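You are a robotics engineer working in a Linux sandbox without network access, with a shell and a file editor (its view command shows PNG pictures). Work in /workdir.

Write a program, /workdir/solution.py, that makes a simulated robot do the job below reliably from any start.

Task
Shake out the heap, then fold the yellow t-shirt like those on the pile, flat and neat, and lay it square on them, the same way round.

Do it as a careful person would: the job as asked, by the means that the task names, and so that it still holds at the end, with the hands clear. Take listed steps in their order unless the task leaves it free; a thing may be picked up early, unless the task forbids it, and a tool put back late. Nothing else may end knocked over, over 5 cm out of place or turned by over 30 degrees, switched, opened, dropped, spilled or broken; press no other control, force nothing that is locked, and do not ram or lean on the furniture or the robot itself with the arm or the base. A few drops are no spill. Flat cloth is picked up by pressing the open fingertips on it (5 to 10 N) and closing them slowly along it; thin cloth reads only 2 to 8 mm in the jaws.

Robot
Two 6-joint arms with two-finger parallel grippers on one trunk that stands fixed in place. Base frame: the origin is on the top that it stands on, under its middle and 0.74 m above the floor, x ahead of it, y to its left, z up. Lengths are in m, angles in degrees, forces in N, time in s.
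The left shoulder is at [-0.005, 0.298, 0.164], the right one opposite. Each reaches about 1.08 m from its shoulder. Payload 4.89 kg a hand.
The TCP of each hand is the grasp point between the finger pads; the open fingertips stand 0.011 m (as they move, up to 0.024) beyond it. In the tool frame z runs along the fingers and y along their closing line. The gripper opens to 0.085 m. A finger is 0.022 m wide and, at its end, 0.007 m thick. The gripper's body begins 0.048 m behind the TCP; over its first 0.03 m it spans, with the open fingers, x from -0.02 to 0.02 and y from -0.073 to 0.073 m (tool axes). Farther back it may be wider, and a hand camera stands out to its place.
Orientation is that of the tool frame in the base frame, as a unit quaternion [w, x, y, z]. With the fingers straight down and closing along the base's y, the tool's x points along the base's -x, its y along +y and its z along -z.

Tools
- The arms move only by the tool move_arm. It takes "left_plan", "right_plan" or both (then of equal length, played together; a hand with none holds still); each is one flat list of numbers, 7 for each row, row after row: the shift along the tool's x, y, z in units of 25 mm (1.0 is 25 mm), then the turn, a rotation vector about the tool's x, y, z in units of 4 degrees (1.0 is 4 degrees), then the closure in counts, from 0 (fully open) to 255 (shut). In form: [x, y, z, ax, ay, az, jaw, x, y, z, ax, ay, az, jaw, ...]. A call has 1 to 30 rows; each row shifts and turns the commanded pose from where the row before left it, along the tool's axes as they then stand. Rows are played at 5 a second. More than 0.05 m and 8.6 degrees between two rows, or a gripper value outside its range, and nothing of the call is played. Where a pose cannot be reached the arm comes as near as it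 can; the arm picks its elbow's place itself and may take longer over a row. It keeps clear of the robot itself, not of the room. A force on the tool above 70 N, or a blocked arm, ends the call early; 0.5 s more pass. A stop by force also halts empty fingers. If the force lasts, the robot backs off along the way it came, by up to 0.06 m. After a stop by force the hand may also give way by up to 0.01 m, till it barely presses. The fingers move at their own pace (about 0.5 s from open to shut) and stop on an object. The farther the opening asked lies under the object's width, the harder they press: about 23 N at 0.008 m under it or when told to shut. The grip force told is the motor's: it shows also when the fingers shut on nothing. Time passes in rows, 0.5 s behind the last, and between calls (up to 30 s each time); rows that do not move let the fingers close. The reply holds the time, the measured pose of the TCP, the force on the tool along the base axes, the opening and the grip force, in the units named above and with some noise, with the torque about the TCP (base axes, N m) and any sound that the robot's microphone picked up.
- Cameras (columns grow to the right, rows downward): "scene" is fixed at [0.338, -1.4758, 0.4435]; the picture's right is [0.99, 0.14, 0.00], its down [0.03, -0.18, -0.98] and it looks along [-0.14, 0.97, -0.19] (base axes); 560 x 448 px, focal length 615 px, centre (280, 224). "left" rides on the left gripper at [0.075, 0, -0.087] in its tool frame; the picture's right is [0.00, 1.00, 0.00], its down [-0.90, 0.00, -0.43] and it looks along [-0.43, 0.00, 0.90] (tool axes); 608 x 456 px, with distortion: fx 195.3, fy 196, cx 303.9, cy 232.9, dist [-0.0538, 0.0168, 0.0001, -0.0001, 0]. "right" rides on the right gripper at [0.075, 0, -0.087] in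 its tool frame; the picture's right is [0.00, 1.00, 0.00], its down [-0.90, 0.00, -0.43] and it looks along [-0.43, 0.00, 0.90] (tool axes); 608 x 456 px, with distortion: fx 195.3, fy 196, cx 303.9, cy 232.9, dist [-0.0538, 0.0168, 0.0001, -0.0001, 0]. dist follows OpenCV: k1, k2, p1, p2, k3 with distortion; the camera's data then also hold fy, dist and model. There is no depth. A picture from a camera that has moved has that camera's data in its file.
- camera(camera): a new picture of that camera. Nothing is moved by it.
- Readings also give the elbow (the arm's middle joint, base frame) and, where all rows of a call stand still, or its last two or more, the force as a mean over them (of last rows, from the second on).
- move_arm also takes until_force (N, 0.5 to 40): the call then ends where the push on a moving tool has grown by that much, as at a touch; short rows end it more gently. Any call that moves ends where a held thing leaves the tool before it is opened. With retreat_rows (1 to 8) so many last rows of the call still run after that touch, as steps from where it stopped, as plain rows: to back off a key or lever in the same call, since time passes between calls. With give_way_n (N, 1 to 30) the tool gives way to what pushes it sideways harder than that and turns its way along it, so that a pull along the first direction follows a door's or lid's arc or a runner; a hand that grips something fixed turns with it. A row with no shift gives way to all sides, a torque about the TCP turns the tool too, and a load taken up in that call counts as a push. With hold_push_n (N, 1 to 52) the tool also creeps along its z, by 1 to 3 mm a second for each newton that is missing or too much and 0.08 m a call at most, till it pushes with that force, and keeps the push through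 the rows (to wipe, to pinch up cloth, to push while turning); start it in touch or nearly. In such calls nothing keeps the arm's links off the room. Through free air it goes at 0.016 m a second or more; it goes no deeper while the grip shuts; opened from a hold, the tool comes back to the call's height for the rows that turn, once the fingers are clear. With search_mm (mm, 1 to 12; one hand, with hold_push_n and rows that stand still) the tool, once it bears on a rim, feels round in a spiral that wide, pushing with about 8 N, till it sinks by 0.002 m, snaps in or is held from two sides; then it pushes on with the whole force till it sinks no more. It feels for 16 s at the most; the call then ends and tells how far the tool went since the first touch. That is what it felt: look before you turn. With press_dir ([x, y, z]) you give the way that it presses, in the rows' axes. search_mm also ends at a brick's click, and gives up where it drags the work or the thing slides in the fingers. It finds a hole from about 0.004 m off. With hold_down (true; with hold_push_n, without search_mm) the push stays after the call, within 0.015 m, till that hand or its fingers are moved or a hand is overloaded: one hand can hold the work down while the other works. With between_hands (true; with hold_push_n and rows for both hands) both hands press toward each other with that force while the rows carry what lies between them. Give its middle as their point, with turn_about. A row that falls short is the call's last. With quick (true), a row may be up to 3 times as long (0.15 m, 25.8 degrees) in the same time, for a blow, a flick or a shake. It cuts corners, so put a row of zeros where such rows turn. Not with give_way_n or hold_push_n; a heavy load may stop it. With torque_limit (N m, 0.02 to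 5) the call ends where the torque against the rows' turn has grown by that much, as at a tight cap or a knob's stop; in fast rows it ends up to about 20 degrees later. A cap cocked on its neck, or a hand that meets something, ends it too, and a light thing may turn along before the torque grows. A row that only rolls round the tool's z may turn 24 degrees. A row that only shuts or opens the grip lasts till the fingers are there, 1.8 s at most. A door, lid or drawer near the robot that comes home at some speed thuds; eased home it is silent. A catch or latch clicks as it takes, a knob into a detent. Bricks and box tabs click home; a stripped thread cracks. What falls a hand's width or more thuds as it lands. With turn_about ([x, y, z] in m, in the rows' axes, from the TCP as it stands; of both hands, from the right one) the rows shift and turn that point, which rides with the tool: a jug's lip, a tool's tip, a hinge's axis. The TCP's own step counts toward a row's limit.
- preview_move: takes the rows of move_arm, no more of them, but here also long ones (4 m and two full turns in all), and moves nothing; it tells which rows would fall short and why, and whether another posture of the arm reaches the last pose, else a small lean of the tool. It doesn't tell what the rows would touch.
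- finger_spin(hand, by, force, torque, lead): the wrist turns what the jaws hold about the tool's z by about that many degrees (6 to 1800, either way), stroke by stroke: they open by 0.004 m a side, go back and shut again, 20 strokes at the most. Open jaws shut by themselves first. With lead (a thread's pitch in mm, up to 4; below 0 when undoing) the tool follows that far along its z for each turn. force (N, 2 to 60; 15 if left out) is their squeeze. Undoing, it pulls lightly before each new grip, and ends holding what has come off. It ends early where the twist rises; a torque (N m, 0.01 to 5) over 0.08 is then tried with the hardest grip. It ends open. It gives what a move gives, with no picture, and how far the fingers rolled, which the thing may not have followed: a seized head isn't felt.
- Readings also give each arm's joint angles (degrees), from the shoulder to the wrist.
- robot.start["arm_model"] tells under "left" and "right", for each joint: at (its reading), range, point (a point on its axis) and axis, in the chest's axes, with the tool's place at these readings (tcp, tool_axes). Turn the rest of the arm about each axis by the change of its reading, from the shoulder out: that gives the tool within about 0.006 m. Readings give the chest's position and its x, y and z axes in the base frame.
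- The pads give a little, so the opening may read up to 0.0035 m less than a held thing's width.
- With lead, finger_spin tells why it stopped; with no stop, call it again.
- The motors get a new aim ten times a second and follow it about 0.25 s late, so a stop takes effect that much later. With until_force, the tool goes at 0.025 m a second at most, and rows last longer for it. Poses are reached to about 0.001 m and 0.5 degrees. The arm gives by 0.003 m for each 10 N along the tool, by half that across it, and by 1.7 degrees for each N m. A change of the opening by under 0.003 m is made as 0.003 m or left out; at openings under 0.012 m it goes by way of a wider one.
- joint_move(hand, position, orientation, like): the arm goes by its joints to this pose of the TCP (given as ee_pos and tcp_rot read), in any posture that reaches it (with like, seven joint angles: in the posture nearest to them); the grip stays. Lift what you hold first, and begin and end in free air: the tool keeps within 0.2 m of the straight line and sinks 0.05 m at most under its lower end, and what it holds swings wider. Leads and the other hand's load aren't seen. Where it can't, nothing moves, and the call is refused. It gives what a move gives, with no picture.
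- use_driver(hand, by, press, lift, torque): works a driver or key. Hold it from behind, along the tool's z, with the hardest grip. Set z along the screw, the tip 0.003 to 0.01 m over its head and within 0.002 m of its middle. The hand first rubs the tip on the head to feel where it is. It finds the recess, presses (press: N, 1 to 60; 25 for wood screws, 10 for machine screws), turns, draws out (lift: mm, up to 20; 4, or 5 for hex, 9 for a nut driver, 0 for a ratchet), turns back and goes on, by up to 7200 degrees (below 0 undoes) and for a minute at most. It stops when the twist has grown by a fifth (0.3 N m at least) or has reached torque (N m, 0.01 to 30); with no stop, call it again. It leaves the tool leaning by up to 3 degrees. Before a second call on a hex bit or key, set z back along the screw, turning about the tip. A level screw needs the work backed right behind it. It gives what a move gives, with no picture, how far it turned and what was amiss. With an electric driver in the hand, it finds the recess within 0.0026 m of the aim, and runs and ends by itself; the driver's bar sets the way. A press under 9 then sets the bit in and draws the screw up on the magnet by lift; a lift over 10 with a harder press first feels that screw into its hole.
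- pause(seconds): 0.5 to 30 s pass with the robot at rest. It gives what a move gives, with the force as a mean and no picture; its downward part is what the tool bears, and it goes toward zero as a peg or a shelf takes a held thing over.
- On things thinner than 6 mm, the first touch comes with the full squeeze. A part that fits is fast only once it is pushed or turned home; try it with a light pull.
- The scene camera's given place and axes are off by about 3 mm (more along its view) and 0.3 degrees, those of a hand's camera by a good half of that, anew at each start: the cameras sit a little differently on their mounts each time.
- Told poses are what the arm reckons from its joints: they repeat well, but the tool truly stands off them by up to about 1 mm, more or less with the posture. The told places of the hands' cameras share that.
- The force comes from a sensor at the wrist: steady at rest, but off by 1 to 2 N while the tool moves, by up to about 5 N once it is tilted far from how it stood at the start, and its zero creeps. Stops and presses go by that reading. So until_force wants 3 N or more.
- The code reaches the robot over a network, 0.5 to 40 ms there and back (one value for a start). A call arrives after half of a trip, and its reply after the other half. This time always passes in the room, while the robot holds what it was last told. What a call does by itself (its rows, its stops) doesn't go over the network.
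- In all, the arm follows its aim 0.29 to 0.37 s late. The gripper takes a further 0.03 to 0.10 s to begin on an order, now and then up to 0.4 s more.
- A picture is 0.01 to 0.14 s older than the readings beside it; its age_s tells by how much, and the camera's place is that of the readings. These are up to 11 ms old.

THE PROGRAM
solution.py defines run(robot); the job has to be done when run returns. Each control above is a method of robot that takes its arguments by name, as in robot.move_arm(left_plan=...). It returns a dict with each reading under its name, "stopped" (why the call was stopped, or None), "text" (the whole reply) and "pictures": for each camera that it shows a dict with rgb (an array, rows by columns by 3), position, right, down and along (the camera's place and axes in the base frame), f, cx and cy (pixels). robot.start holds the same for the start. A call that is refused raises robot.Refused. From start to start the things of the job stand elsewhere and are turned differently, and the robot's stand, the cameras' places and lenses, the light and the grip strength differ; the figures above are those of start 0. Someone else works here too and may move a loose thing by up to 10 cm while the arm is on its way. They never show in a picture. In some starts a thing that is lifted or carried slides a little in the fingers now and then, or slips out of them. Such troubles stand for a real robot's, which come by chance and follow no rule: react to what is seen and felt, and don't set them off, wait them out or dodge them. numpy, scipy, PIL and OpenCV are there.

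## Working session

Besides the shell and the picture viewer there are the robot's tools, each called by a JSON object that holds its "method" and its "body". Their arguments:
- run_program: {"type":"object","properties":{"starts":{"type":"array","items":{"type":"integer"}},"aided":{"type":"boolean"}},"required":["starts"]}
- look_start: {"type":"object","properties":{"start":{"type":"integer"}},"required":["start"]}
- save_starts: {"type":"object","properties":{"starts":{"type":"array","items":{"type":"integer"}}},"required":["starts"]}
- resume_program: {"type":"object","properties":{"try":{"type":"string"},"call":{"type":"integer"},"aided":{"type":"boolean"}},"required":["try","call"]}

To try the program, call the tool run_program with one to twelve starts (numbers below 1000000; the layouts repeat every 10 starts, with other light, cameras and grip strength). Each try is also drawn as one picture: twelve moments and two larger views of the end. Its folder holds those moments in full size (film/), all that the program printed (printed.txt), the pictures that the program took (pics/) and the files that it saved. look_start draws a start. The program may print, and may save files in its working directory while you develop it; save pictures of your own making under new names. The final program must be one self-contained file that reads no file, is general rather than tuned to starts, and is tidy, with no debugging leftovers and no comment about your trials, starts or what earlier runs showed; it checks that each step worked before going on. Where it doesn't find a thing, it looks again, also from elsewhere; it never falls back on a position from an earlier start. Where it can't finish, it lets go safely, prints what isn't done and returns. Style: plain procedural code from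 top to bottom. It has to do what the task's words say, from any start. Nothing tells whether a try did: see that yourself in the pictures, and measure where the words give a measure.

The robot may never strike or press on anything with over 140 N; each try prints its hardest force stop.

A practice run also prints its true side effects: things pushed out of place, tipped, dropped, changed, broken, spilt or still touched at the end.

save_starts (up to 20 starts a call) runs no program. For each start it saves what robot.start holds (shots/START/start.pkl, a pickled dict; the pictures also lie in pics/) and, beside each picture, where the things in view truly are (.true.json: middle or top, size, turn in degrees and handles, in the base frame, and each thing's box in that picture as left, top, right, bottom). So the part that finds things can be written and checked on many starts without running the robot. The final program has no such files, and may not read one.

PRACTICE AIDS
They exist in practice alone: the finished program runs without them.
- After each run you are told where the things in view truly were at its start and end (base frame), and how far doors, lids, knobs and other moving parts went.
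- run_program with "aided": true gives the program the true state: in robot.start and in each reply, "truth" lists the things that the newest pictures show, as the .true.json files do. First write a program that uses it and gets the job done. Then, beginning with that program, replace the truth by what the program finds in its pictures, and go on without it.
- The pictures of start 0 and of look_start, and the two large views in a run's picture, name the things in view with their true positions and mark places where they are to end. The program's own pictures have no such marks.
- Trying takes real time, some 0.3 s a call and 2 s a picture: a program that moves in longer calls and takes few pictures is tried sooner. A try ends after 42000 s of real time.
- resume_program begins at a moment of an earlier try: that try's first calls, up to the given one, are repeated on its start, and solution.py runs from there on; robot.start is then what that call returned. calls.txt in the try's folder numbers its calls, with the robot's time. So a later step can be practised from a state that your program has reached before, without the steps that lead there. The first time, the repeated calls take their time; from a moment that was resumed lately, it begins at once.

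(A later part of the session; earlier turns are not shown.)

View /tmp/c.png

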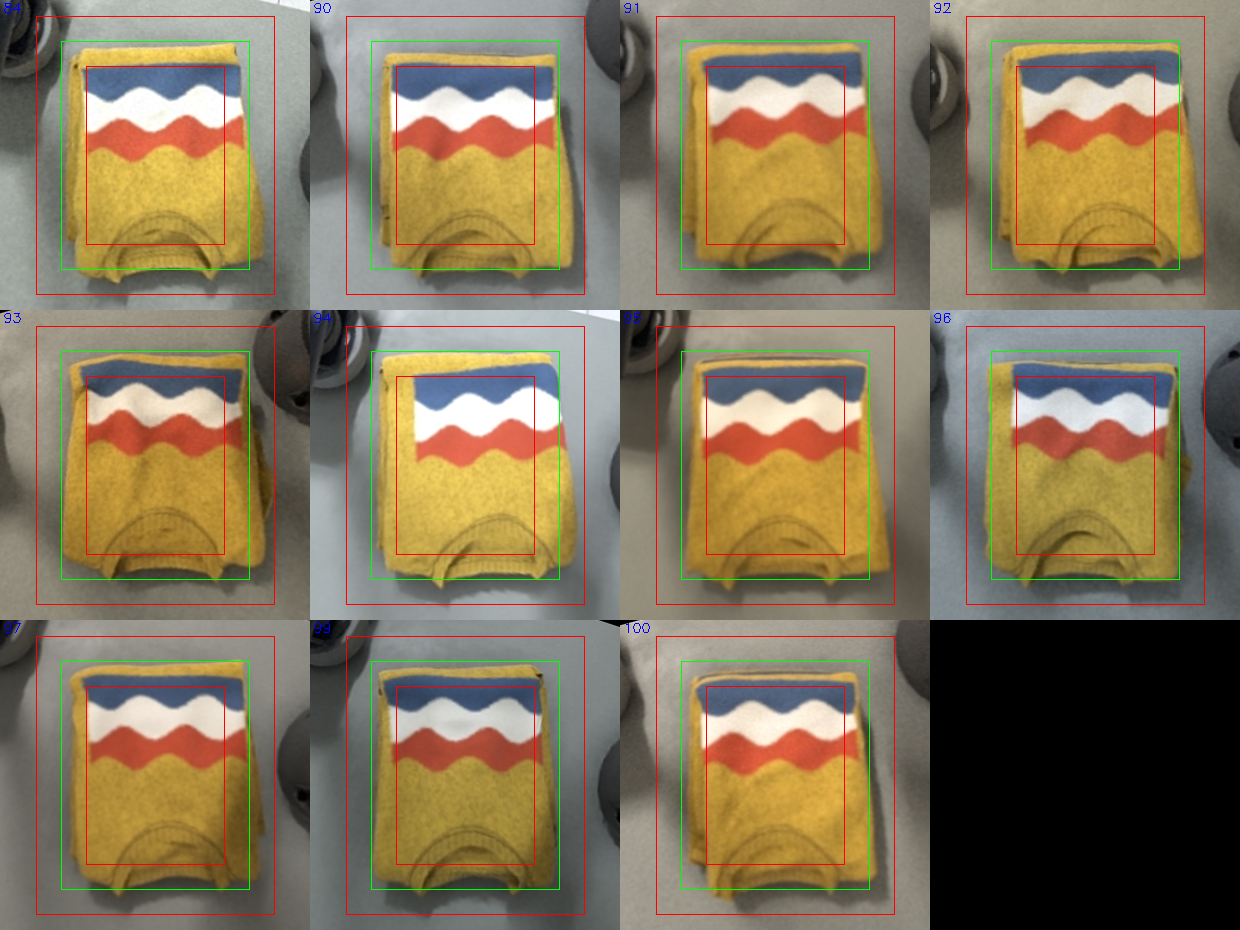

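View /tmp/a.png

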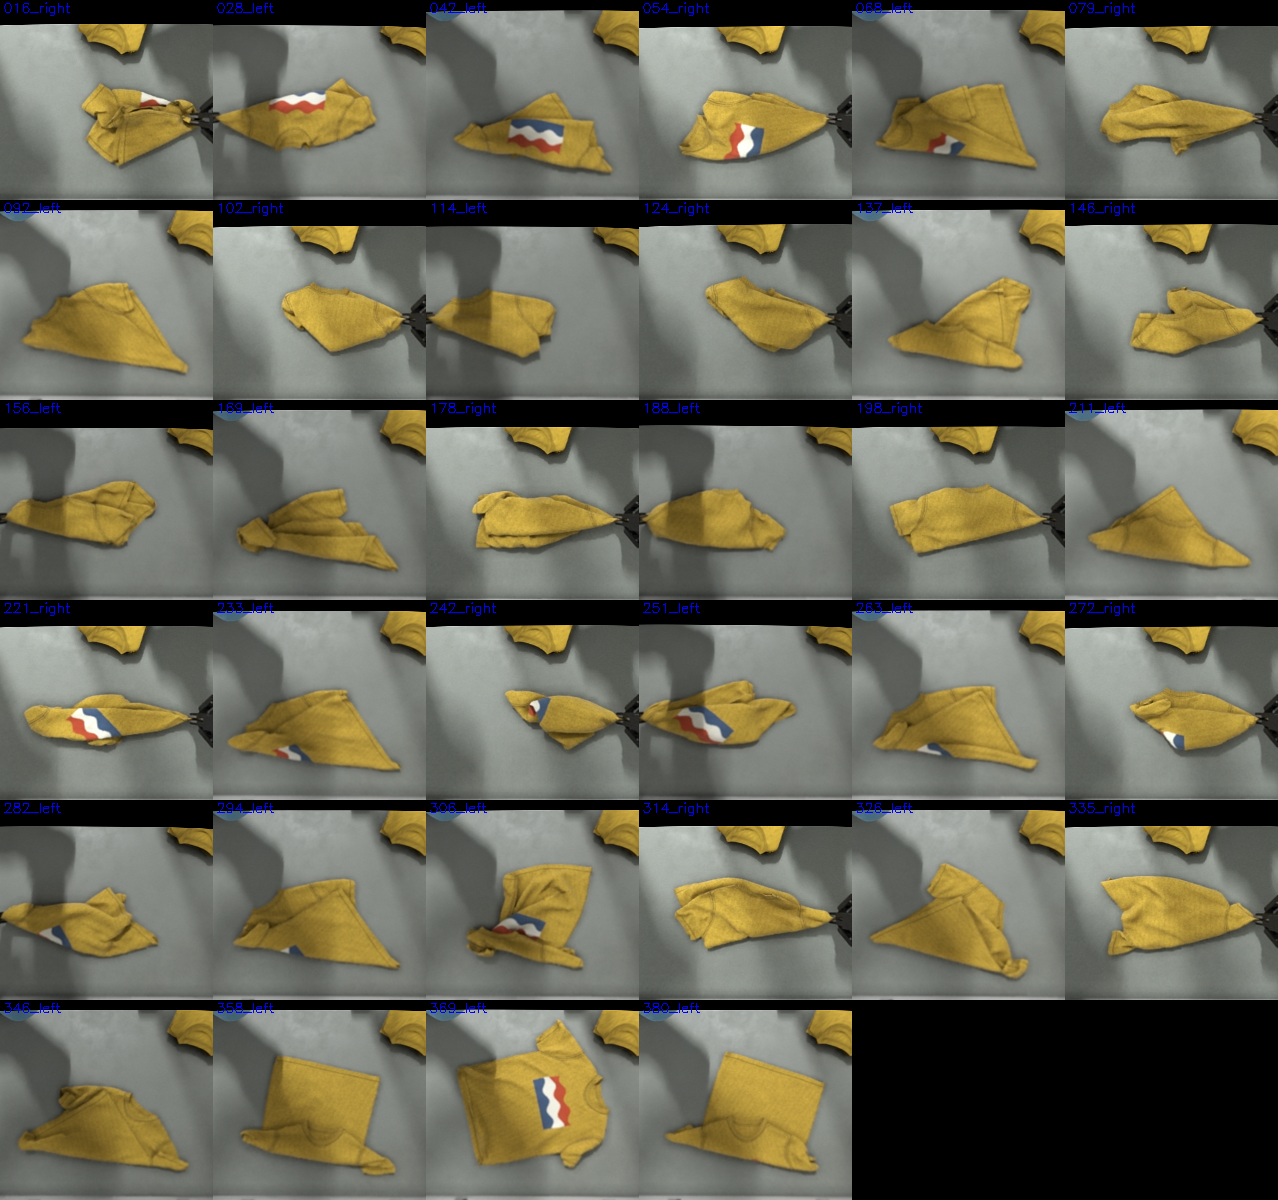

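```bash
cd /workdir/dev; wc -l parts/*.py; cat parts/a_head.py parts/f_run.py
```

```text
  120 parts/a_head.py
  171 parts/b_plan.py
  171 parts/c_move.py
  229 parts/d_see.py
  427 parts/e_steps.py
   81 parts/f_run.py
 1199 total
"""Shake out a heaped t-shirt, fold it like those on the pile and lay it on them."""
import itertools

import cv2
import numpy as np
from scipy import ndimage, optimize, stats
from scipy.spatial.transform import Rotation

# Hand 0 is the left one, hand 1 the right one.  A pose is [x, y, z, yaw, lean, roll, gap]:
# the point between the fingertips, the turn about the vertical, the tilt along the closing
# line, the tilt about the closing line and the opening.
HANDS = ("left", "right")
SIDE = (1.0, -1.0)
UP = np.array([0.0, 0.0, 1.0])
FINGERS_DOWN = np.diag([-1.0, 1.0, -1.0])
WALL_X = 0.70
MOST_ROLL = 82  # At 90 degrees of roll, yaw and lean can no longer be told apart.

# The table's top as a grid of cells.
CELL = 0.002
GRID = np.stack(np.meshgrid(np.arange(-0.07, 0.696, CELL), np.arange(-0.47, 0.55, CELL), indexing="ij"), -1)
PILE_TOP = 0.042

# Half of the shirt's pattern: across from its middle, and down from the top of its collar.
NECK, SHOULDER, SLEEVE = (0.055, 0.0), (0.17, 0.055), (0.247, 0.11)
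CUFF, ARMPIT, HEM = (0.197, 0.176), (0.16, 0.17), (0.153, 0.424)
FOLD_LINES = [(53, 0.2), (127, 0.2), (0, 0), (180, 0), (27, 0.046), (153, 0.046), (-90, -0.11)]
PATTERN_ORIGIN = np.array([0.3, -0.17])

# Where the shirt is spread for folding (x, y, the collar's heading), and how its edges are pinched.
SPREAD_POSE, WORK_SPOT = np.array([0.365, 0.11, 102.0]), (0.41, -0.1)
GAP, BITE, PRESS, STROKE, LAY_HEIGHT = 0.04, 0.025, 0.001, 0.025, 0.008

# The spans between two far ends of the shirt, and the areas that it covers as a heap, with its hem out, open and flat.
LONG_SPAN, LONGEST_SPAN = 0.435, 0.53
HEAP_AREA, HEM_AREA, OPEN_AREA, FLAT_AREA = 0.06, 0.092, 0.115, 0.134

# When to give up: failed steps, seconds for spreading the shirt, and corrections of its place on the pile.
SETBACKS, PATIENCE, CORRECTIONS = 15, 750, 2

# The way of two held ends in a lay: the share of their turn that is done, their middle, their height and roll.
ENDS_WAY = [(0.5, (0.42, 0.0), 0.32, -15), (1, (0.29, -0.04), 0.43, -20), (1, (0.24, -0.04), 0.33, -20),
            (1, (0.4, -0.08), 0.17, -15), (1, (0.545, -0.11), 0.02, -10)]

# The hem's way in a lay: the share of its turn that is done, its distance from the collar's place and its height.
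HEM_WAY = [(0.5, 0.2, 0.47), (0.75, 0.2, 0.46), (1, 0.2, 0.42), (1, 0, 0.22), (1, -0.04, 0.44), (1, -0.04, 0.4),
           (1, 0.06, 0.365), (1, 0.14, 0.305), (1, 0.235, 0.21), (1, 0.345, 0.088), (1, HEM[1] - BITE, LAY_HEIGHT)]

# For each side's fold, at the sleeve and at the hem: its line beyond the pile's half width, and the height to let go at.
SIDE_FOLDS = {-1: ((-0.001, 0.012), (0.02, 0.014)), 1: ((-0.012, -0.01), (0.03, 0.014))}

# For the fold in half: the fingers' opening, how far in they pinch, an allowance for the bend and the height to let go at.
HALF_FOLD = (0.06, 0.046, 0.026, 0.022)

# The folded shirt's size beyond the pile's.  It is folded a little narrower, since it spreads when it is carried.
SIZE_MARGINS, SIZE_TOLERANCE = {"width": -0.007, "length": 0.007}, 0.021

# How the folded shirt is pinched, and the way of its held edge over the pile, in hanging lengths back and up.
PACKET_GAP, PACKET_BITE, PACKET_LEAD = 0.055, 0.01, 0.033
PACKET_LANES = [(0.068, -0.068), (0.055, -0.07), (0.07, -0.055)]
PACKET_WAY = [(-0.18, 1.12), (-0.075, 0.98), (0.245, 0.84), (0.525, 0.6), (0.805, 0.32), (1.025, 0.09)]

# The arms and the camera mast as capsules.
LINK_RADII = np.array([0.081, 0.09, 0.054, 0.078, 0.04, 0.057, 0.036, 0.038, 0.016, 0.018, 0.018, 0.009])
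MAST = np.array([[[0.005, 0.0, 0.1], [-0.187, 0.007, 0.9]],
                 [[0.0, 0.003, 0.0], [0.0, 0.003, 0.018]],
                 [[-0.03, 0.0, 0.08], [0.0, 0.0, 0.08]]])
MAST_RADII = np.array([0.019, 0.063, 0.038])
ROOM = 0.035

# How far the planner may shift each number of a pose.
FIXED = (0, 0, 0, 0, 0, 0)
ON_CLOTH = (0, 0, 0, 0, 0, 6)
ON_END = (0, 0, 0, 15, 0, 6)
SET_DOWN = (0, 0, 0, 8, 8, 12)
SQUARELY = (0, 0, 0, 8, 15, 20)
CARRY = (0, 0, 0, 30, 25, 25)
LOOSE = (0.02, 0.02, 0.01, 30, 25, 25)
VIEW = (0.02, 0.02, 0.02, 10, 5, 5)
FREE = (0.08, 0.08, 0.05, 40, 25, 25)

state = {}


def unit(v):
    return v / (np.linalg.norm(v, axis=-1, keepdims=True) + 1e-12)


def dot(a, b):
    return np.einsum("...i,...i", a, b)


def heading(degrees):
    return np.array([np.cos(np.radians(degrees)), np.sin(np.radians(degrees))])


def bearing(v):
    return np.degrees(np.arctan2(v[1], v[0]))


def wrap(degrees):
    return (degrees + 180) % 360 - 180


def nearest_way(axis, rough):
    """Of the two headings along an axis, the one that is nearer to the rough one."""
    return rough + wrap(2 * (axis - rough)) / 2


class Trouble(Exception):
    """A step did not work."""


class OutOfReach(Trouble):
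    """The hands cannot get to where a step needs them."""


def check(good, otherwise):
    if not good:
        raise Trouble(otherwise)


# ---------------------------------------------------------------- the job

def put_down():
    """Lay down whatever the hands still hold, and let go of it."""
    held = [hand for hand in (0, 1) if state["holding"][hand] and has_cloth(hand)]
    state["holding"] = [hand in held for hand in (0, 1)]
    try:
        if held and state["poses"][held, 2].max() > 0.14:
            if len(held) == 2:
                let_go([held.pop()])
            stroke = [state["poses"][held[0]]] + trailing_stroke(held[0])
            keys = choose([{held[0]: stroke}], [FIXED, LOOSE, LOOSE, SET_DOWN])[1]
            travel(keys[0])
            follow(keys[1:])
        elif held:
            low = state["poses"].copy()
            on_pile = signed_distance(filled(corners(state["pile"])))
            low[held, 2] = np.minimum(low[held, 2], 0.03 + PILE_TOP * (sample(on_pile, low[held, :2]) < 0.06))
            follow([low], hands=held)
    finally:
        if held:
            let_go(held)


def one_round():
    """Look at the shirt and take the job one step further, noting what is still undone.  Tells whether to go on.

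    After several failed rounds in a row, it goes back to an earlier step.
    """
    stacked = state["packet"] and packet_on_pile(state["packet"])
    if stacked:
        patch, box, square = stacked
        if square:
            state["undone"] = None
        if square or state["corrections"] == CORRECTIONS:
            return False
        state["corrections"] += 1
        stack(patch, box, PILE_TOP)
        return True
    spot = state["spot"]
    state.update(spot=WORK_SPOT, packet=None)
    shirt = find_shirt(spot)
    packet = neat_packet(shirt)
    if packet and state["stuck"] < 4:
        state["undone"] = "the folded shirt does not lie square on the pile"
        find_pile()
        stack(shirt, packet, 0.0)
        return True
    state["undone"] = "the shirt is not folded and not on the pile"
    if state["stuck"] >= 2 or not fold(shirt):
        state.update(spread=None, undone="the shirt is not spread out, not folded and not on the pile")
        if state["reply"]["clock"] > PATIENCE:
            return False
        spread(shirt)
    return True


def run(robot):
    begin(robot)
    draw_pattern()
    going = True
    while going and state["setbacks"] < SETBACKS and state["reply"]["clock"] < 1.5 * PATIENCE:
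        try:
            put_down()
            if state["spot"] is None:
                heap = shirt_in(find_pile())
                state["spot"] = heap["centre"] if heap else WORK_SPOT
            going = one_round()
            state["stuck"] = 0
        except (Trouble, robot.Refused) as trouble:
            print("A step failed:", trouble)
            state["setbacks"] += 1
            state["stuck"] += 1
    try:
        put_down()
    except (Trouble, robot.Refused) as trouble:
        print("While letting go:", trouble)
    if state["undone"]:
        print("Not done:", state["undone"])
```

```bash
cd /workdir/dev; cat parts/e_steps.py
```

```text
# ---------------------------------------------------------------- looking for things

def photo(hand):
    return state["robot"].camera(camera=HANDS[hand])["pictures"][HANDS[hand]]


def look(spot, height=0.41):
    """Bring a free hand's camera over a spot of the table and take a picture."""
    hand = 1 if state["holding"][0] else 0
    x = np.clip(spot[0] - 0.02, 0.22, 0.42)
    roll = max(0.0, 4 + np.degrees(np.arctan2(x - spot[0], height + 0.1)))
    pose = pose_at((x + 0.075 - 0.002 * roll, np.clip(spot[1], -0.25, 0.3 if x > 0.3 else 0.15)), height, 0, 0, roll, 0.085)
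    travel(choose([{hand: [pose]}], [VIEW], either_way=False)[1][0])
    return photo(hand)


def find_pile():
    """Look for the pile, where it was last seen and then elsewhere; returns the picture that shows it."""
    spots = [state["pile"]["centre"]] if "pile" in state else []
    for spot in spots + [(0.13, 0.15), (0.13, -0.15), (0.42, 0.2), (0.42, -0.2)]:
        for _ in range(2):
            picture = look(spot, 0.33)
            boxes = [box for box in map(as_packet, patches(top_view(picture, PILE_TOP - 0.004))) if box]
            if not boxes:
                break
            box = min(boxes, key=lambda box: np.linalg.norm(box["centre"] - spot))
            if np.linalg.norm(box["centre"] - spot) < 0.08:
                state["pile"] = box
                return picture
            spot = box["centre"]
    raise Trouble("the pile is not to be seen")


def shirt_in(picture):
    """The largest patch of cloth beside the pile.  A small one is a thick one, and is seen at a greater height."""
    for height in (0.005, 0.018):
        view = top_view(picture, height)
        shirt = next(iter(patches(view, pile_shadow(view))), None)
        if not shirt or shirt["area"] > HEAP_AREA:
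            break
    return shirt


def find_shirt(spot):
    """Look at the shirt from right above it, beginning at this spot."""
    others = [(0.42, -0.15), (0.15, -0.2), (0.42, 0.3), (0.15, 0.2)]
    for _ in range(6):
        shirt = shirt_in(look(spot))
        if shirt and shirt["whole"] and np.linalg.norm(shirt["centre"] - spot) < 0.14:
            return shirt
        if shirt:
            spot = shirt["centre"]
        elif others:
            spot = others.pop(0)
    raise Trouble("the shirt is not to be seen")


def still_there(shirt, hand, height):
    """Whether the cloth under a hovering hand lies as it did in the last look."""
    view = top_view(photo(hand), height + 0.006)
    near = view["seen"] & ~view["dark"] & (np.linalg.norm(GRID - state["poses"][hand, :2], axis=-1) < 0.06)
    inside, outside = near & (shirt["distance"] < -0.008), near & (shirt["distance"] > 0.03)
    return (inside & ~view["cloth"]).sum() + (outside & view["cloth"]).sum() < 0.35 * near.sum() + 1


def take(shirt, options, freedom, thick=False):
    """Pinch the shirt where the best option begins; returns its hands and the key poses that follow."""
    option, keys = choose(options, freedom)
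    hands = [hand for hand in sorted(option) if not state["holding"][hand]]
    hover = keys[0].copy()
    hover[hands, 2] += 0.13 if thick else 0.08
    travel(hover)
    if not still_there(shirt, hands[0], keys[0, hands[0], 2]):
        raise Trouble("the shirt is no longer where it was seen")
    pinch(keys[0], hands, thick)
    keys[1:, sorted(option), 6] = 0
    return sorted(option), keys[1:]


# ---------------------------------------------------------------- shaking out

def end_grip(shirt, end):
    """A point just inside an end of the shirt, and the heading from the end to it."""
    inward = unit(shirt["points"][np.linalg.norm(shirt["points"] - end, axis=1) < 0.06].mean(0) - end)
    return end + 0.02 * inward, bearing(inward)


def far_ends(shirt, origin):
    """Ends of the shirt that lie apart from each other, those farthest from the origin first."""
    outline, ends = shirt["outline"], []
    for point in outline[np.argsort(-np.linalg.norm(outline - origin, axis=1))]:
        if all(np.linalg.norm(point - end) > 0.06 for end in ends):
            ends.append(point)
    return ends[:8]


def third_corner(shirt):
    """If the shirt lies doubled between two far ends, the corner that stands off from that line."""
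    first = far_ends(shirt, shirt["centre"])[0]
    span = far_ends(shirt, first)[0] - first
    off = np.abs((shirt["outline"] - first) @ heading(bearing(span) + 90))
    return [shirt["outline"][off.argmax()]] if np.linalg.norm(span) > 0.4 and off.max() > 0.1 else []


def trailing_stroke(hand):
    """From high up, down and across the table, so that what hangs from the hand comes to lie behind it."""
    side = SIDE[hand]
    return [pose_at((0.45, -0.15 * side), 0.565, -90 * side, 0, -50),
            pose_at((0.45, 0.1 * side), 0.3, -90 * side, 0, -20),
            pose_at((0.45, 0.4 * side), 0.025, -90 * side, 0, -10)]


def draw_out(shirt, choices, thick=False):
    """Lift the shirt by one end, shake it and lay it out at full length.  The hand keeps its hold."""
    options = []
    for hand, end in choices:
        point, inward = end_grip(shirt, end)
        turn = nearest_way(inward, -70 * SIDE[hand])
        options.append({hand: [pose_at(point, 0, turn, gap=0.06), pose_at(point, 0.15, turn)] + trailing_stroke(hand)})
    hands, keys = take(shirt, options, [ON_END, LOOSE, LOOSE, LOOSE, SET_DOWN], thick)
    lift_and_shake(keys[:2])
    follow(keys[2:], step=0.06, quick=True)
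    return hands[0]


def lay_down(keys, onward):
    """Lift the shirt with both hands, draw it taut, shake it and lay it down along the keys."""
    width, held = spacing(keys[2]), spacing(state["poses"])
    lifting = spaced(keys[:3], min(held, width))
    if held < width - 0.012:
        lifting = cleared(lifting)
        follow(lifting, step=0.07, quick=True)
        if follow(spaced(lifting[2:], width), until_force=2.5):
            width = spacing(state["poses"]) - 0.012
        lifting = spaced(lifting[2:], width)
    lift_and_shake(lifting)
    follow(cleared(spaced(keys[3:], width)), step=0.04)
    let_go([0, 1], onward)


def lay_between(shirt, ends):
    """Take an end of the shirt in each hand that holds none yet, and lay it down doubled along that line."""
    first, apart = 80 + wrap(bearing(ends[0] - ends[1]) - 80), np.linalg.norm(ends[0] - ends[1])
    option = {}
    for hand, side in enumerate(SIDE):
        start, facing = state["poses"][hand], -90 - 90 * side
        if not state["holding"][hand]:
            point, inward = end_grip(shirt, ends[hand])
            start = pose_at(point, 0, nearest_way(inward, first + facing), gap=0.06)
        option[hand] = [start, pose_at(start, 0.12, start[3])]
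        for share, middle, z, roll in ENDS_WAY:
            turn, span = first + share * (80 - first), LONGEST_SPAN if share == 1 else apart - 0.03
            option[hand].append(pose_at(middle + side * span / 2 * heading(turn), z, turn + facing, 0, roll))
    lay_down(take(shirt, [option], [ON_END] + [CARRY] * len(ENDS_WAY) + [SET_DOWN])[1], None)


def shake_out(shirt, choices):
    """Hang the shirt by an end, then by its lowest end, and so on, till it is held across its longest span."""
    state["lays"] = []
    for lift in range(3):
        holder = draw_out(shirt, choices, thick=lift == 0 and shirt["area"] < HEAP_AREA)
        held = state["poses"][holder, :2].copy()
        shirt = find_shirt((0.45, 0.15 * SIDE[holder]))
        ends = far_ends(shirt, held)
        if np.linalg.norm(ends[0] - held) > LONG_SPAN or lift == 2:
            return lay_between(shirt, (ends[0], held) if holder else (held, ends[0]))
        let_go([holder])
        choices = [(1 - holder, end) for end in ends[:2]]


def spreading_place():
    """The pose in which the shirt is to be spread, clear of the pile."""
    pose, pile = SPREAD_POSE.copy(), signed_distance(filled(corners(state["pile"])))
    while pose[1] > 0.02 and sample(pile, place(pose, state["rim"])).min() < 0.015:
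        pose[1] -= 0.01
    return pose


def lay_by_sleeves(shirt, tips, face_up, turn_over):
    """Hang the shirt by its sleeves and lay it with its hem stretched out.

    The collar may fall over the print, so the face that is up is noted.
    """
    lay_between(shirt, tips if turn_over else tips[::-1])
    state["face_up"] = face_up != turn_over


def lay_by_hem(shirt, pose, face_up):
    """Hang the shirt by its hem and lay it on its front.  A drape the other way first sets the sleeves trailing."""
    goal, upward = spreading_place(), heading(pose[2])
    grips = []
    for side in SIDE:
        outward = side * heading(pose[2] - 90)
        corner = tip_near(shirt, place(pose, [(side * HEM[0], HEM[1])])[0], unit(outward - upward))
        grips.append(corner - 0.017 * outward + (BITE - GAP / 2) * upward)
    route = [(share, place(goal, [(0, down)])[0], z) for share, down, z in HEM_WAY]
    route.insert(0, (0.25, (np.mean(grips, 0) + route[0][1]) / 2, 0.32))
    options = []
    for order in (-1, 1) if face_up else (1, -1):
        starts = grips[::order]
        first = 90 + wrap(pose[2] - 90 * order - 90)
        last = goal[2] + 90 * order * (1 if face_up else -1)
        option = {}
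        for hand, (start, side) in enumerate(zip(starts, SIDE)):
            option[hand] = [pose_at(start, 0, first, gap=GAP), pose_at(start + 0.03 * upward, 0.1, first)]
            for share, middle, z in route:
                turn = first + share * (last - first)
                option[hand].append(pose_at(middle + side * (HEM[0] - 0.017) * heading(turn), z, turn))
        options.append(option)
    lay_down(take(shirt, options, [ON_CLOTH] + [CARRY] * len(route) + [SET_DOWN])[1], goal[2] + 180)


def lies_free(pose, corner):
    """Whether this corner of a doubled shirt lies at the fold's end, or with no other part over or under it."""
    normal = heading(pose[3])
    point = corner - [np.sign(corner[0]) * BITE, 0]
    other = point - 2 * (point @ normal - pose[4]) * normal
    return abs(corner @ normal - pose[4]) < 0.12 or sample(state["pattern"], other[None] + PATTERN_ORIGIN)[0] > 0.01


def is_face_up(shirt):
    return len(shirt["red"]) * CELL ** 2 > 0.0008


def flat_pose(shirt):
    """The shirt's pose if it lies flat on its front where it is to be folded, else None.

    The sleeves end up inside, so they may be curled.  Each further lay asks a little less of the neck.
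    """
    if shirt["area"] < FLAT_AREA or is_face_up(shirt):
        return None
    goal = spreading_place()
    pose, error = fit_body(refine(goal, shirt)[0], shirt)
    across = (shirt["outline"] - pose[:2]) @ heading(pose[2] - 90)
    marks = np.array([NECK, (0.09, 0.017), (0.16, 0.045), (0.16, 0.19)])
    dents = np.array([sample(shirt["distance"], place(pose, marks * [side, 1])) for side in SIDE])
    slack = 0.001 * len(state["lays"])
    even = error < 0.008 and dents[:, :3].max() < 0.013 + 2 * slack and dents[:, 3].sum() < 0.005 + slack
    placed = np.all(np.abs(pose - goal) < (0.035, 0.06, 12))
    return pose if even and placed and min(-across.min(), across.max()) > 0.18 else None


def ways_to_lay(shirt):
    """The lays that the shirt's outline allows, the most promising first."""
    face_up = state["face_up"] or is_face_up(shirt)
    hem = find_hem(shirt) if shirt["area"] > HEM_AREA else None
    sleeves = np.array(SLEEVE) * [(1, 1), (-1, 1)]
    if shirt["area"] > OPEN_AREA:
        pose, error = recognise(shirt, [()])
        free = error < 0.03
    else:
        pose, error = recognise(shirt, FOLD_LINES)
        free = error < 0.0115 and all(lies_free(pose, sleeve) for sleeve in sleeves)
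    tips = np.array([tip_near(shirt, tip, unit(tip - shirt["centre"])) for tip in place(pose, sleeves)])
    by_hem = [] if hem is None else [(lay_by_hem, hem, face_up)]
    by_sleeves = [(lay_by_sleeves, tips, face_up, turn_over) for turn_over in (face_up, not face_up) if free]
    # A lay by the hem ends flat.  One by the sleeves is better at turning the shirt over and at freeing a tucked part.
    enough = 1 if face_up else 2
    return by_sleeves + by_hem if state["lays"][-enough:] == [lay_by_hem] * enough else by_hem + by_sleeves


def spread(shirt):
    """Do what brings the shirt nearer to lying flat on its front."""
    ways = ways_to_lay(shirt) if len(state["lays"]) < 9 and state["stuck"] < 4 else []
    state["face_up"] = False
    for lay, *how in ways:
        state["lays"].append(lay)
        try:
            return lay(shirt, *how)
        except OutOfReach:
            pass
    choices = [(hand, end) for end in third_corner(shirt) + far_ends(shirt, shirt["centre"]) for hand in (0, 1)]
    first = state["setbacks"] % len(choices)
    shake_out(shirt, choices[first:] + choices[:first])


# ---------------------------------------------------------------- folding

def fold_over(shirt, starts, ends, gap, rise, lean, heights, orders):
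    """Pinch the shirt with the inner fingers at two points, and carry these over in an arc to two others."""
    way = unit((ends - starts).sum(0))
    phases = np.linspace(0, 1, 6)
    strokes = []
    for start, end, height in zip(starts - gap / 2 * way, ends, heights):
        strokes.append([pose_at(start + (end - start) * (1 - np.cos(np.pi * t)) / 2,
                                rise * np.linalg.norm(end - start) / 2 * np.sin(np.pi * t) + height * t,
                                bearing(way) - 90, -lean * np.clip(1.7 * t - 0.7, 0, 1), gap=gap) for t in phases])
    options = [dict(zip(order, strokes)) for order in orders]
    follow(take(shirt, options, [ON_CLOTH] + [CARRY] * 4 + [SET_DOWN])[1], step=0.03)
    let_go([0, 1], bearing(way))


def fold_side(shirt, pose, side):
    """Fold a sleeve and its side over the back, along a line that gives the pile's width."""
    margins, heights = SIDE_FOLDS[side]
    upward, outward = heading(pose[2]), side * heading(pose[2] - 90)
    sleeve, corner = place(pose, np.array([SLEEVE, HEM]) * [side, 1])
    starts = np.array([tip_near(shirt, sleeve, outward) - 0.003 * upward,
                       tip_near(shirt, corner, unit(outward - upward)) + 0.017 * upward]) - BITE * outward
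    line = place(pose, [(0, SLEEVE[1]), (0, HEM[1])]) + np.outer(state["pile"]["width"] / 2 + np.array(margins), outward)
    normal = heading(bearing(line[0] - line[1]) + 90)
    state["spread"] = pose
    fold_over(shirt, starts, starts - 2 * np.outer((starts - line[0]) @ normal, normal), GAP, 0.8, 40, heights, [(0, 1)])


def fold_in_half(shirt, strip):
    """Fold the collar down to the hem, so that the front comes up."""
    gap, depth, allowance, height = HALF_FOLD
    upward, across = heading(strip["heading"]), heading(strip["heading"] + 90)
    lanes = strip["back"] + np.outer([1, -1], across) * (strip["width"] / 2 - 0.018)
    starts = lanes + (strip["length"] - depth) * upward
    ends = lanes + (strip["length"] - 2 * state["pile"]["length"] - allowance + depth) * upward
    fold_over(shirt, starts, ends, gap, 0.7, 32, (height, height), [(0, 1), (1, 0)])
    state["spot"] = strip["back"] + 0.1 * upward


def one_side_folded(shirt):
    """The shirt's pose if its first side lies folded over along the right line, else None."""
    half_width = state["pile"]["width"] / 2
    pose, error = refine(np.append(state["spread"], [180, half_width]), shirt)
    pose = fit_body(pose[:3], shirt, -0.06)[0]
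    edge = np.max((shirt["outline"] - pose[:2]) @ heading(pose[2] + 90))
    return pose if error < 0.011 and abs(edge - half_width) < 0.03 else None


def matches_pile(box, *sizes):
    return all(abs(box[size] - state["pile"][size] - SIZE_MARGINS[size]) < SIZE_TOLERANCE for size in sizes)


def neat_strip(shirt):
    """The shirt's box if both of its sides lie folded in to the pile's width, else None."""
    strip = measure(shirt, state["spread"][2])
    straight = strip["ragged"] < 0.02 and abs(strip["length"] - HEM[1]) < 0.035 and not is_face_up(shirt)
    return strip if straight and matches_pile(strip, "width") else None


def neat_packet(shirt):
    """The shirt's box if it lies folded to the size of the pile, else None."""
    packet = as_packet(shirt)
    return packet if packet and packet["ragged"] < 0.02 and matches_pile(packet, "width", "length") else None


def fold(shirt):
    """Make the fold that the shirt is ready for, if any; tells whether there was one."""
    strip = None if state["spread"] is None else neat_strip(shirt)
    folded = None if state["spread"] is None or strip else one_side_folded(shirt)
    flat = flat_pose(shirt)
    try:
        if strip:
            fold_in_half(shirt, strip)
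        elif folded is not None:
            fold_side(shirt, folded, 1)
        elif flat is not None:
            fold_side(shirt, flat, -1)
        else:
            return False
    except OutOfReach:
        return False
    return True


# ---------------------------------------------------------------- stacking

def way_onto_pile(packet):
    """The way of the held edge that sets the hanging end on the pile's, and lays the rest down without sliding.

    Each row holds the edge's middle, its height, the collar's heading and the lean of the hands.
    """
    pile, hanging = state["pile"], packet["length"] - PACKET_LEAD
    return np.array([[*(pile["centre"] + (packet["length"] / 2 - back * hanging) * heading(pile["heading"])),
                      PILE_TOP + up * hanging, pile["heading"], 15 * min(1, 1.5 * up)] for back, up in PACKET_WAY])


def edge_strokes(way, lanes, gap):
    return {hand: [pose_at(row[:2] + lane * heading(row[3] + 90), row[2], row[3] + 90, -row[4], gap=gap) for row in way]
            for hand, lane in enumerate(lanes)}


def follow_pile():
    """With the shirt hanging before it, see by its print whether the pile has been moved."""
    pile = state["pile"]
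    for band in whole_bands(top_view(photo(1), PILE_TOP - 0.004), pile):
        moved = moved_with_print(pile, band, pile["heading"])
        if 0.012 < np.linalg.norm(corners(moved) - corners(pile), axis=1).mean() < 0.13:
            state["pile"] = moved


def stack(patch, packet, height):
    """Lift the folded shirt from this height by its folded edge, let it hang and lay it on the pile."""
    way, onward = way_onto_pile(packet), heading(packet["heading"])
    grip = np.array([*(packet["back"] + PACKET_BITE * onward), height, packet["heading"], 0])
    carry = np.linspace(grip + [*(0.07 * onward), 0.11, 0, 15], way[0], 5)
    carry[1:, 2] = np.minimum(carry[1:, 2] + 0.05, way[0, 2])
    whole = np.vstack([grip, carry, way[1:]])
    options = [edge_strokes(whole, lanes, PACKET_GAP) for lanes in PACKET_LANES]
    keys = take(patch, options, [(0, 0, 0, 3, 4, 12 if height else 3)] + [SQUARELY] * (len(whole) - 1), thick=True)[1]
    follow(keys[:len(carry)], step=0.035)
    lanes = (keys[len(carry) - 1, :, :2] - way[0, :2]) @ heading(way[0, 3] + 90)
    state["packet"] = packet
    follow_pile()
    way = np.vstack([way[0], way_onto_pile(packet)])
    follow(choose([edge_strokes(way, lanes, 0.0)], [SQUARELY] * len(way))[1][1:], step=0.022)
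    let_go([0, 1])


def packet_on_pile(packet):
    """Look at the pile; returns the patch there, the box of the folded shirt on it and whether that lies square.

    Returns None if much of the shirt lies beside the pile.  The left arm's shoulder stands close by the pile,
    so the right hand looks while the left one keeps that shoulder swung away.
    """
    pile = state["pile"]
    option = {0: [pose_at((-0.05, 0.2), 0.3, -90, gap=0.04)], 1: [pose_at(pile["centre"] + (0.075, -0.03), 0.35, 0, gap=0.085)]}
    travel(choose([option], [VIEW], either_way=False)[1][0])
    picture = photo(1)
    beside = shirt_in(picture)
    if beside and beside["area"] > 0.013:
        return None
    bands = whole_bands(top_view(picture, PILE_TOP + 0.028), packet)
    check(bands, "the folded shirt is not to be seen on the pile")
    box = moved_with_print(packet, max(bands, key=lambda band: band.mean(0) @ heading(pile["heading"])), pile["heading"])
    patch = min(patches(top_view(picture, PILE_TOP + 0.01)), key=lambda patch: np.linalg.norm(patch["centre"] - box["centre"]))
    together = measure(patch, pile["heading"])
    aligned = np.linalg.norm(box["centre"] - pile["centre"]) < 0.02 and abs(wrap(box["heading"] - pile["heading"])) < 10
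    return patch, box, aligned and all(together[size] - pile[size] < 0.042 for size in SIZE_MARGINS)
```

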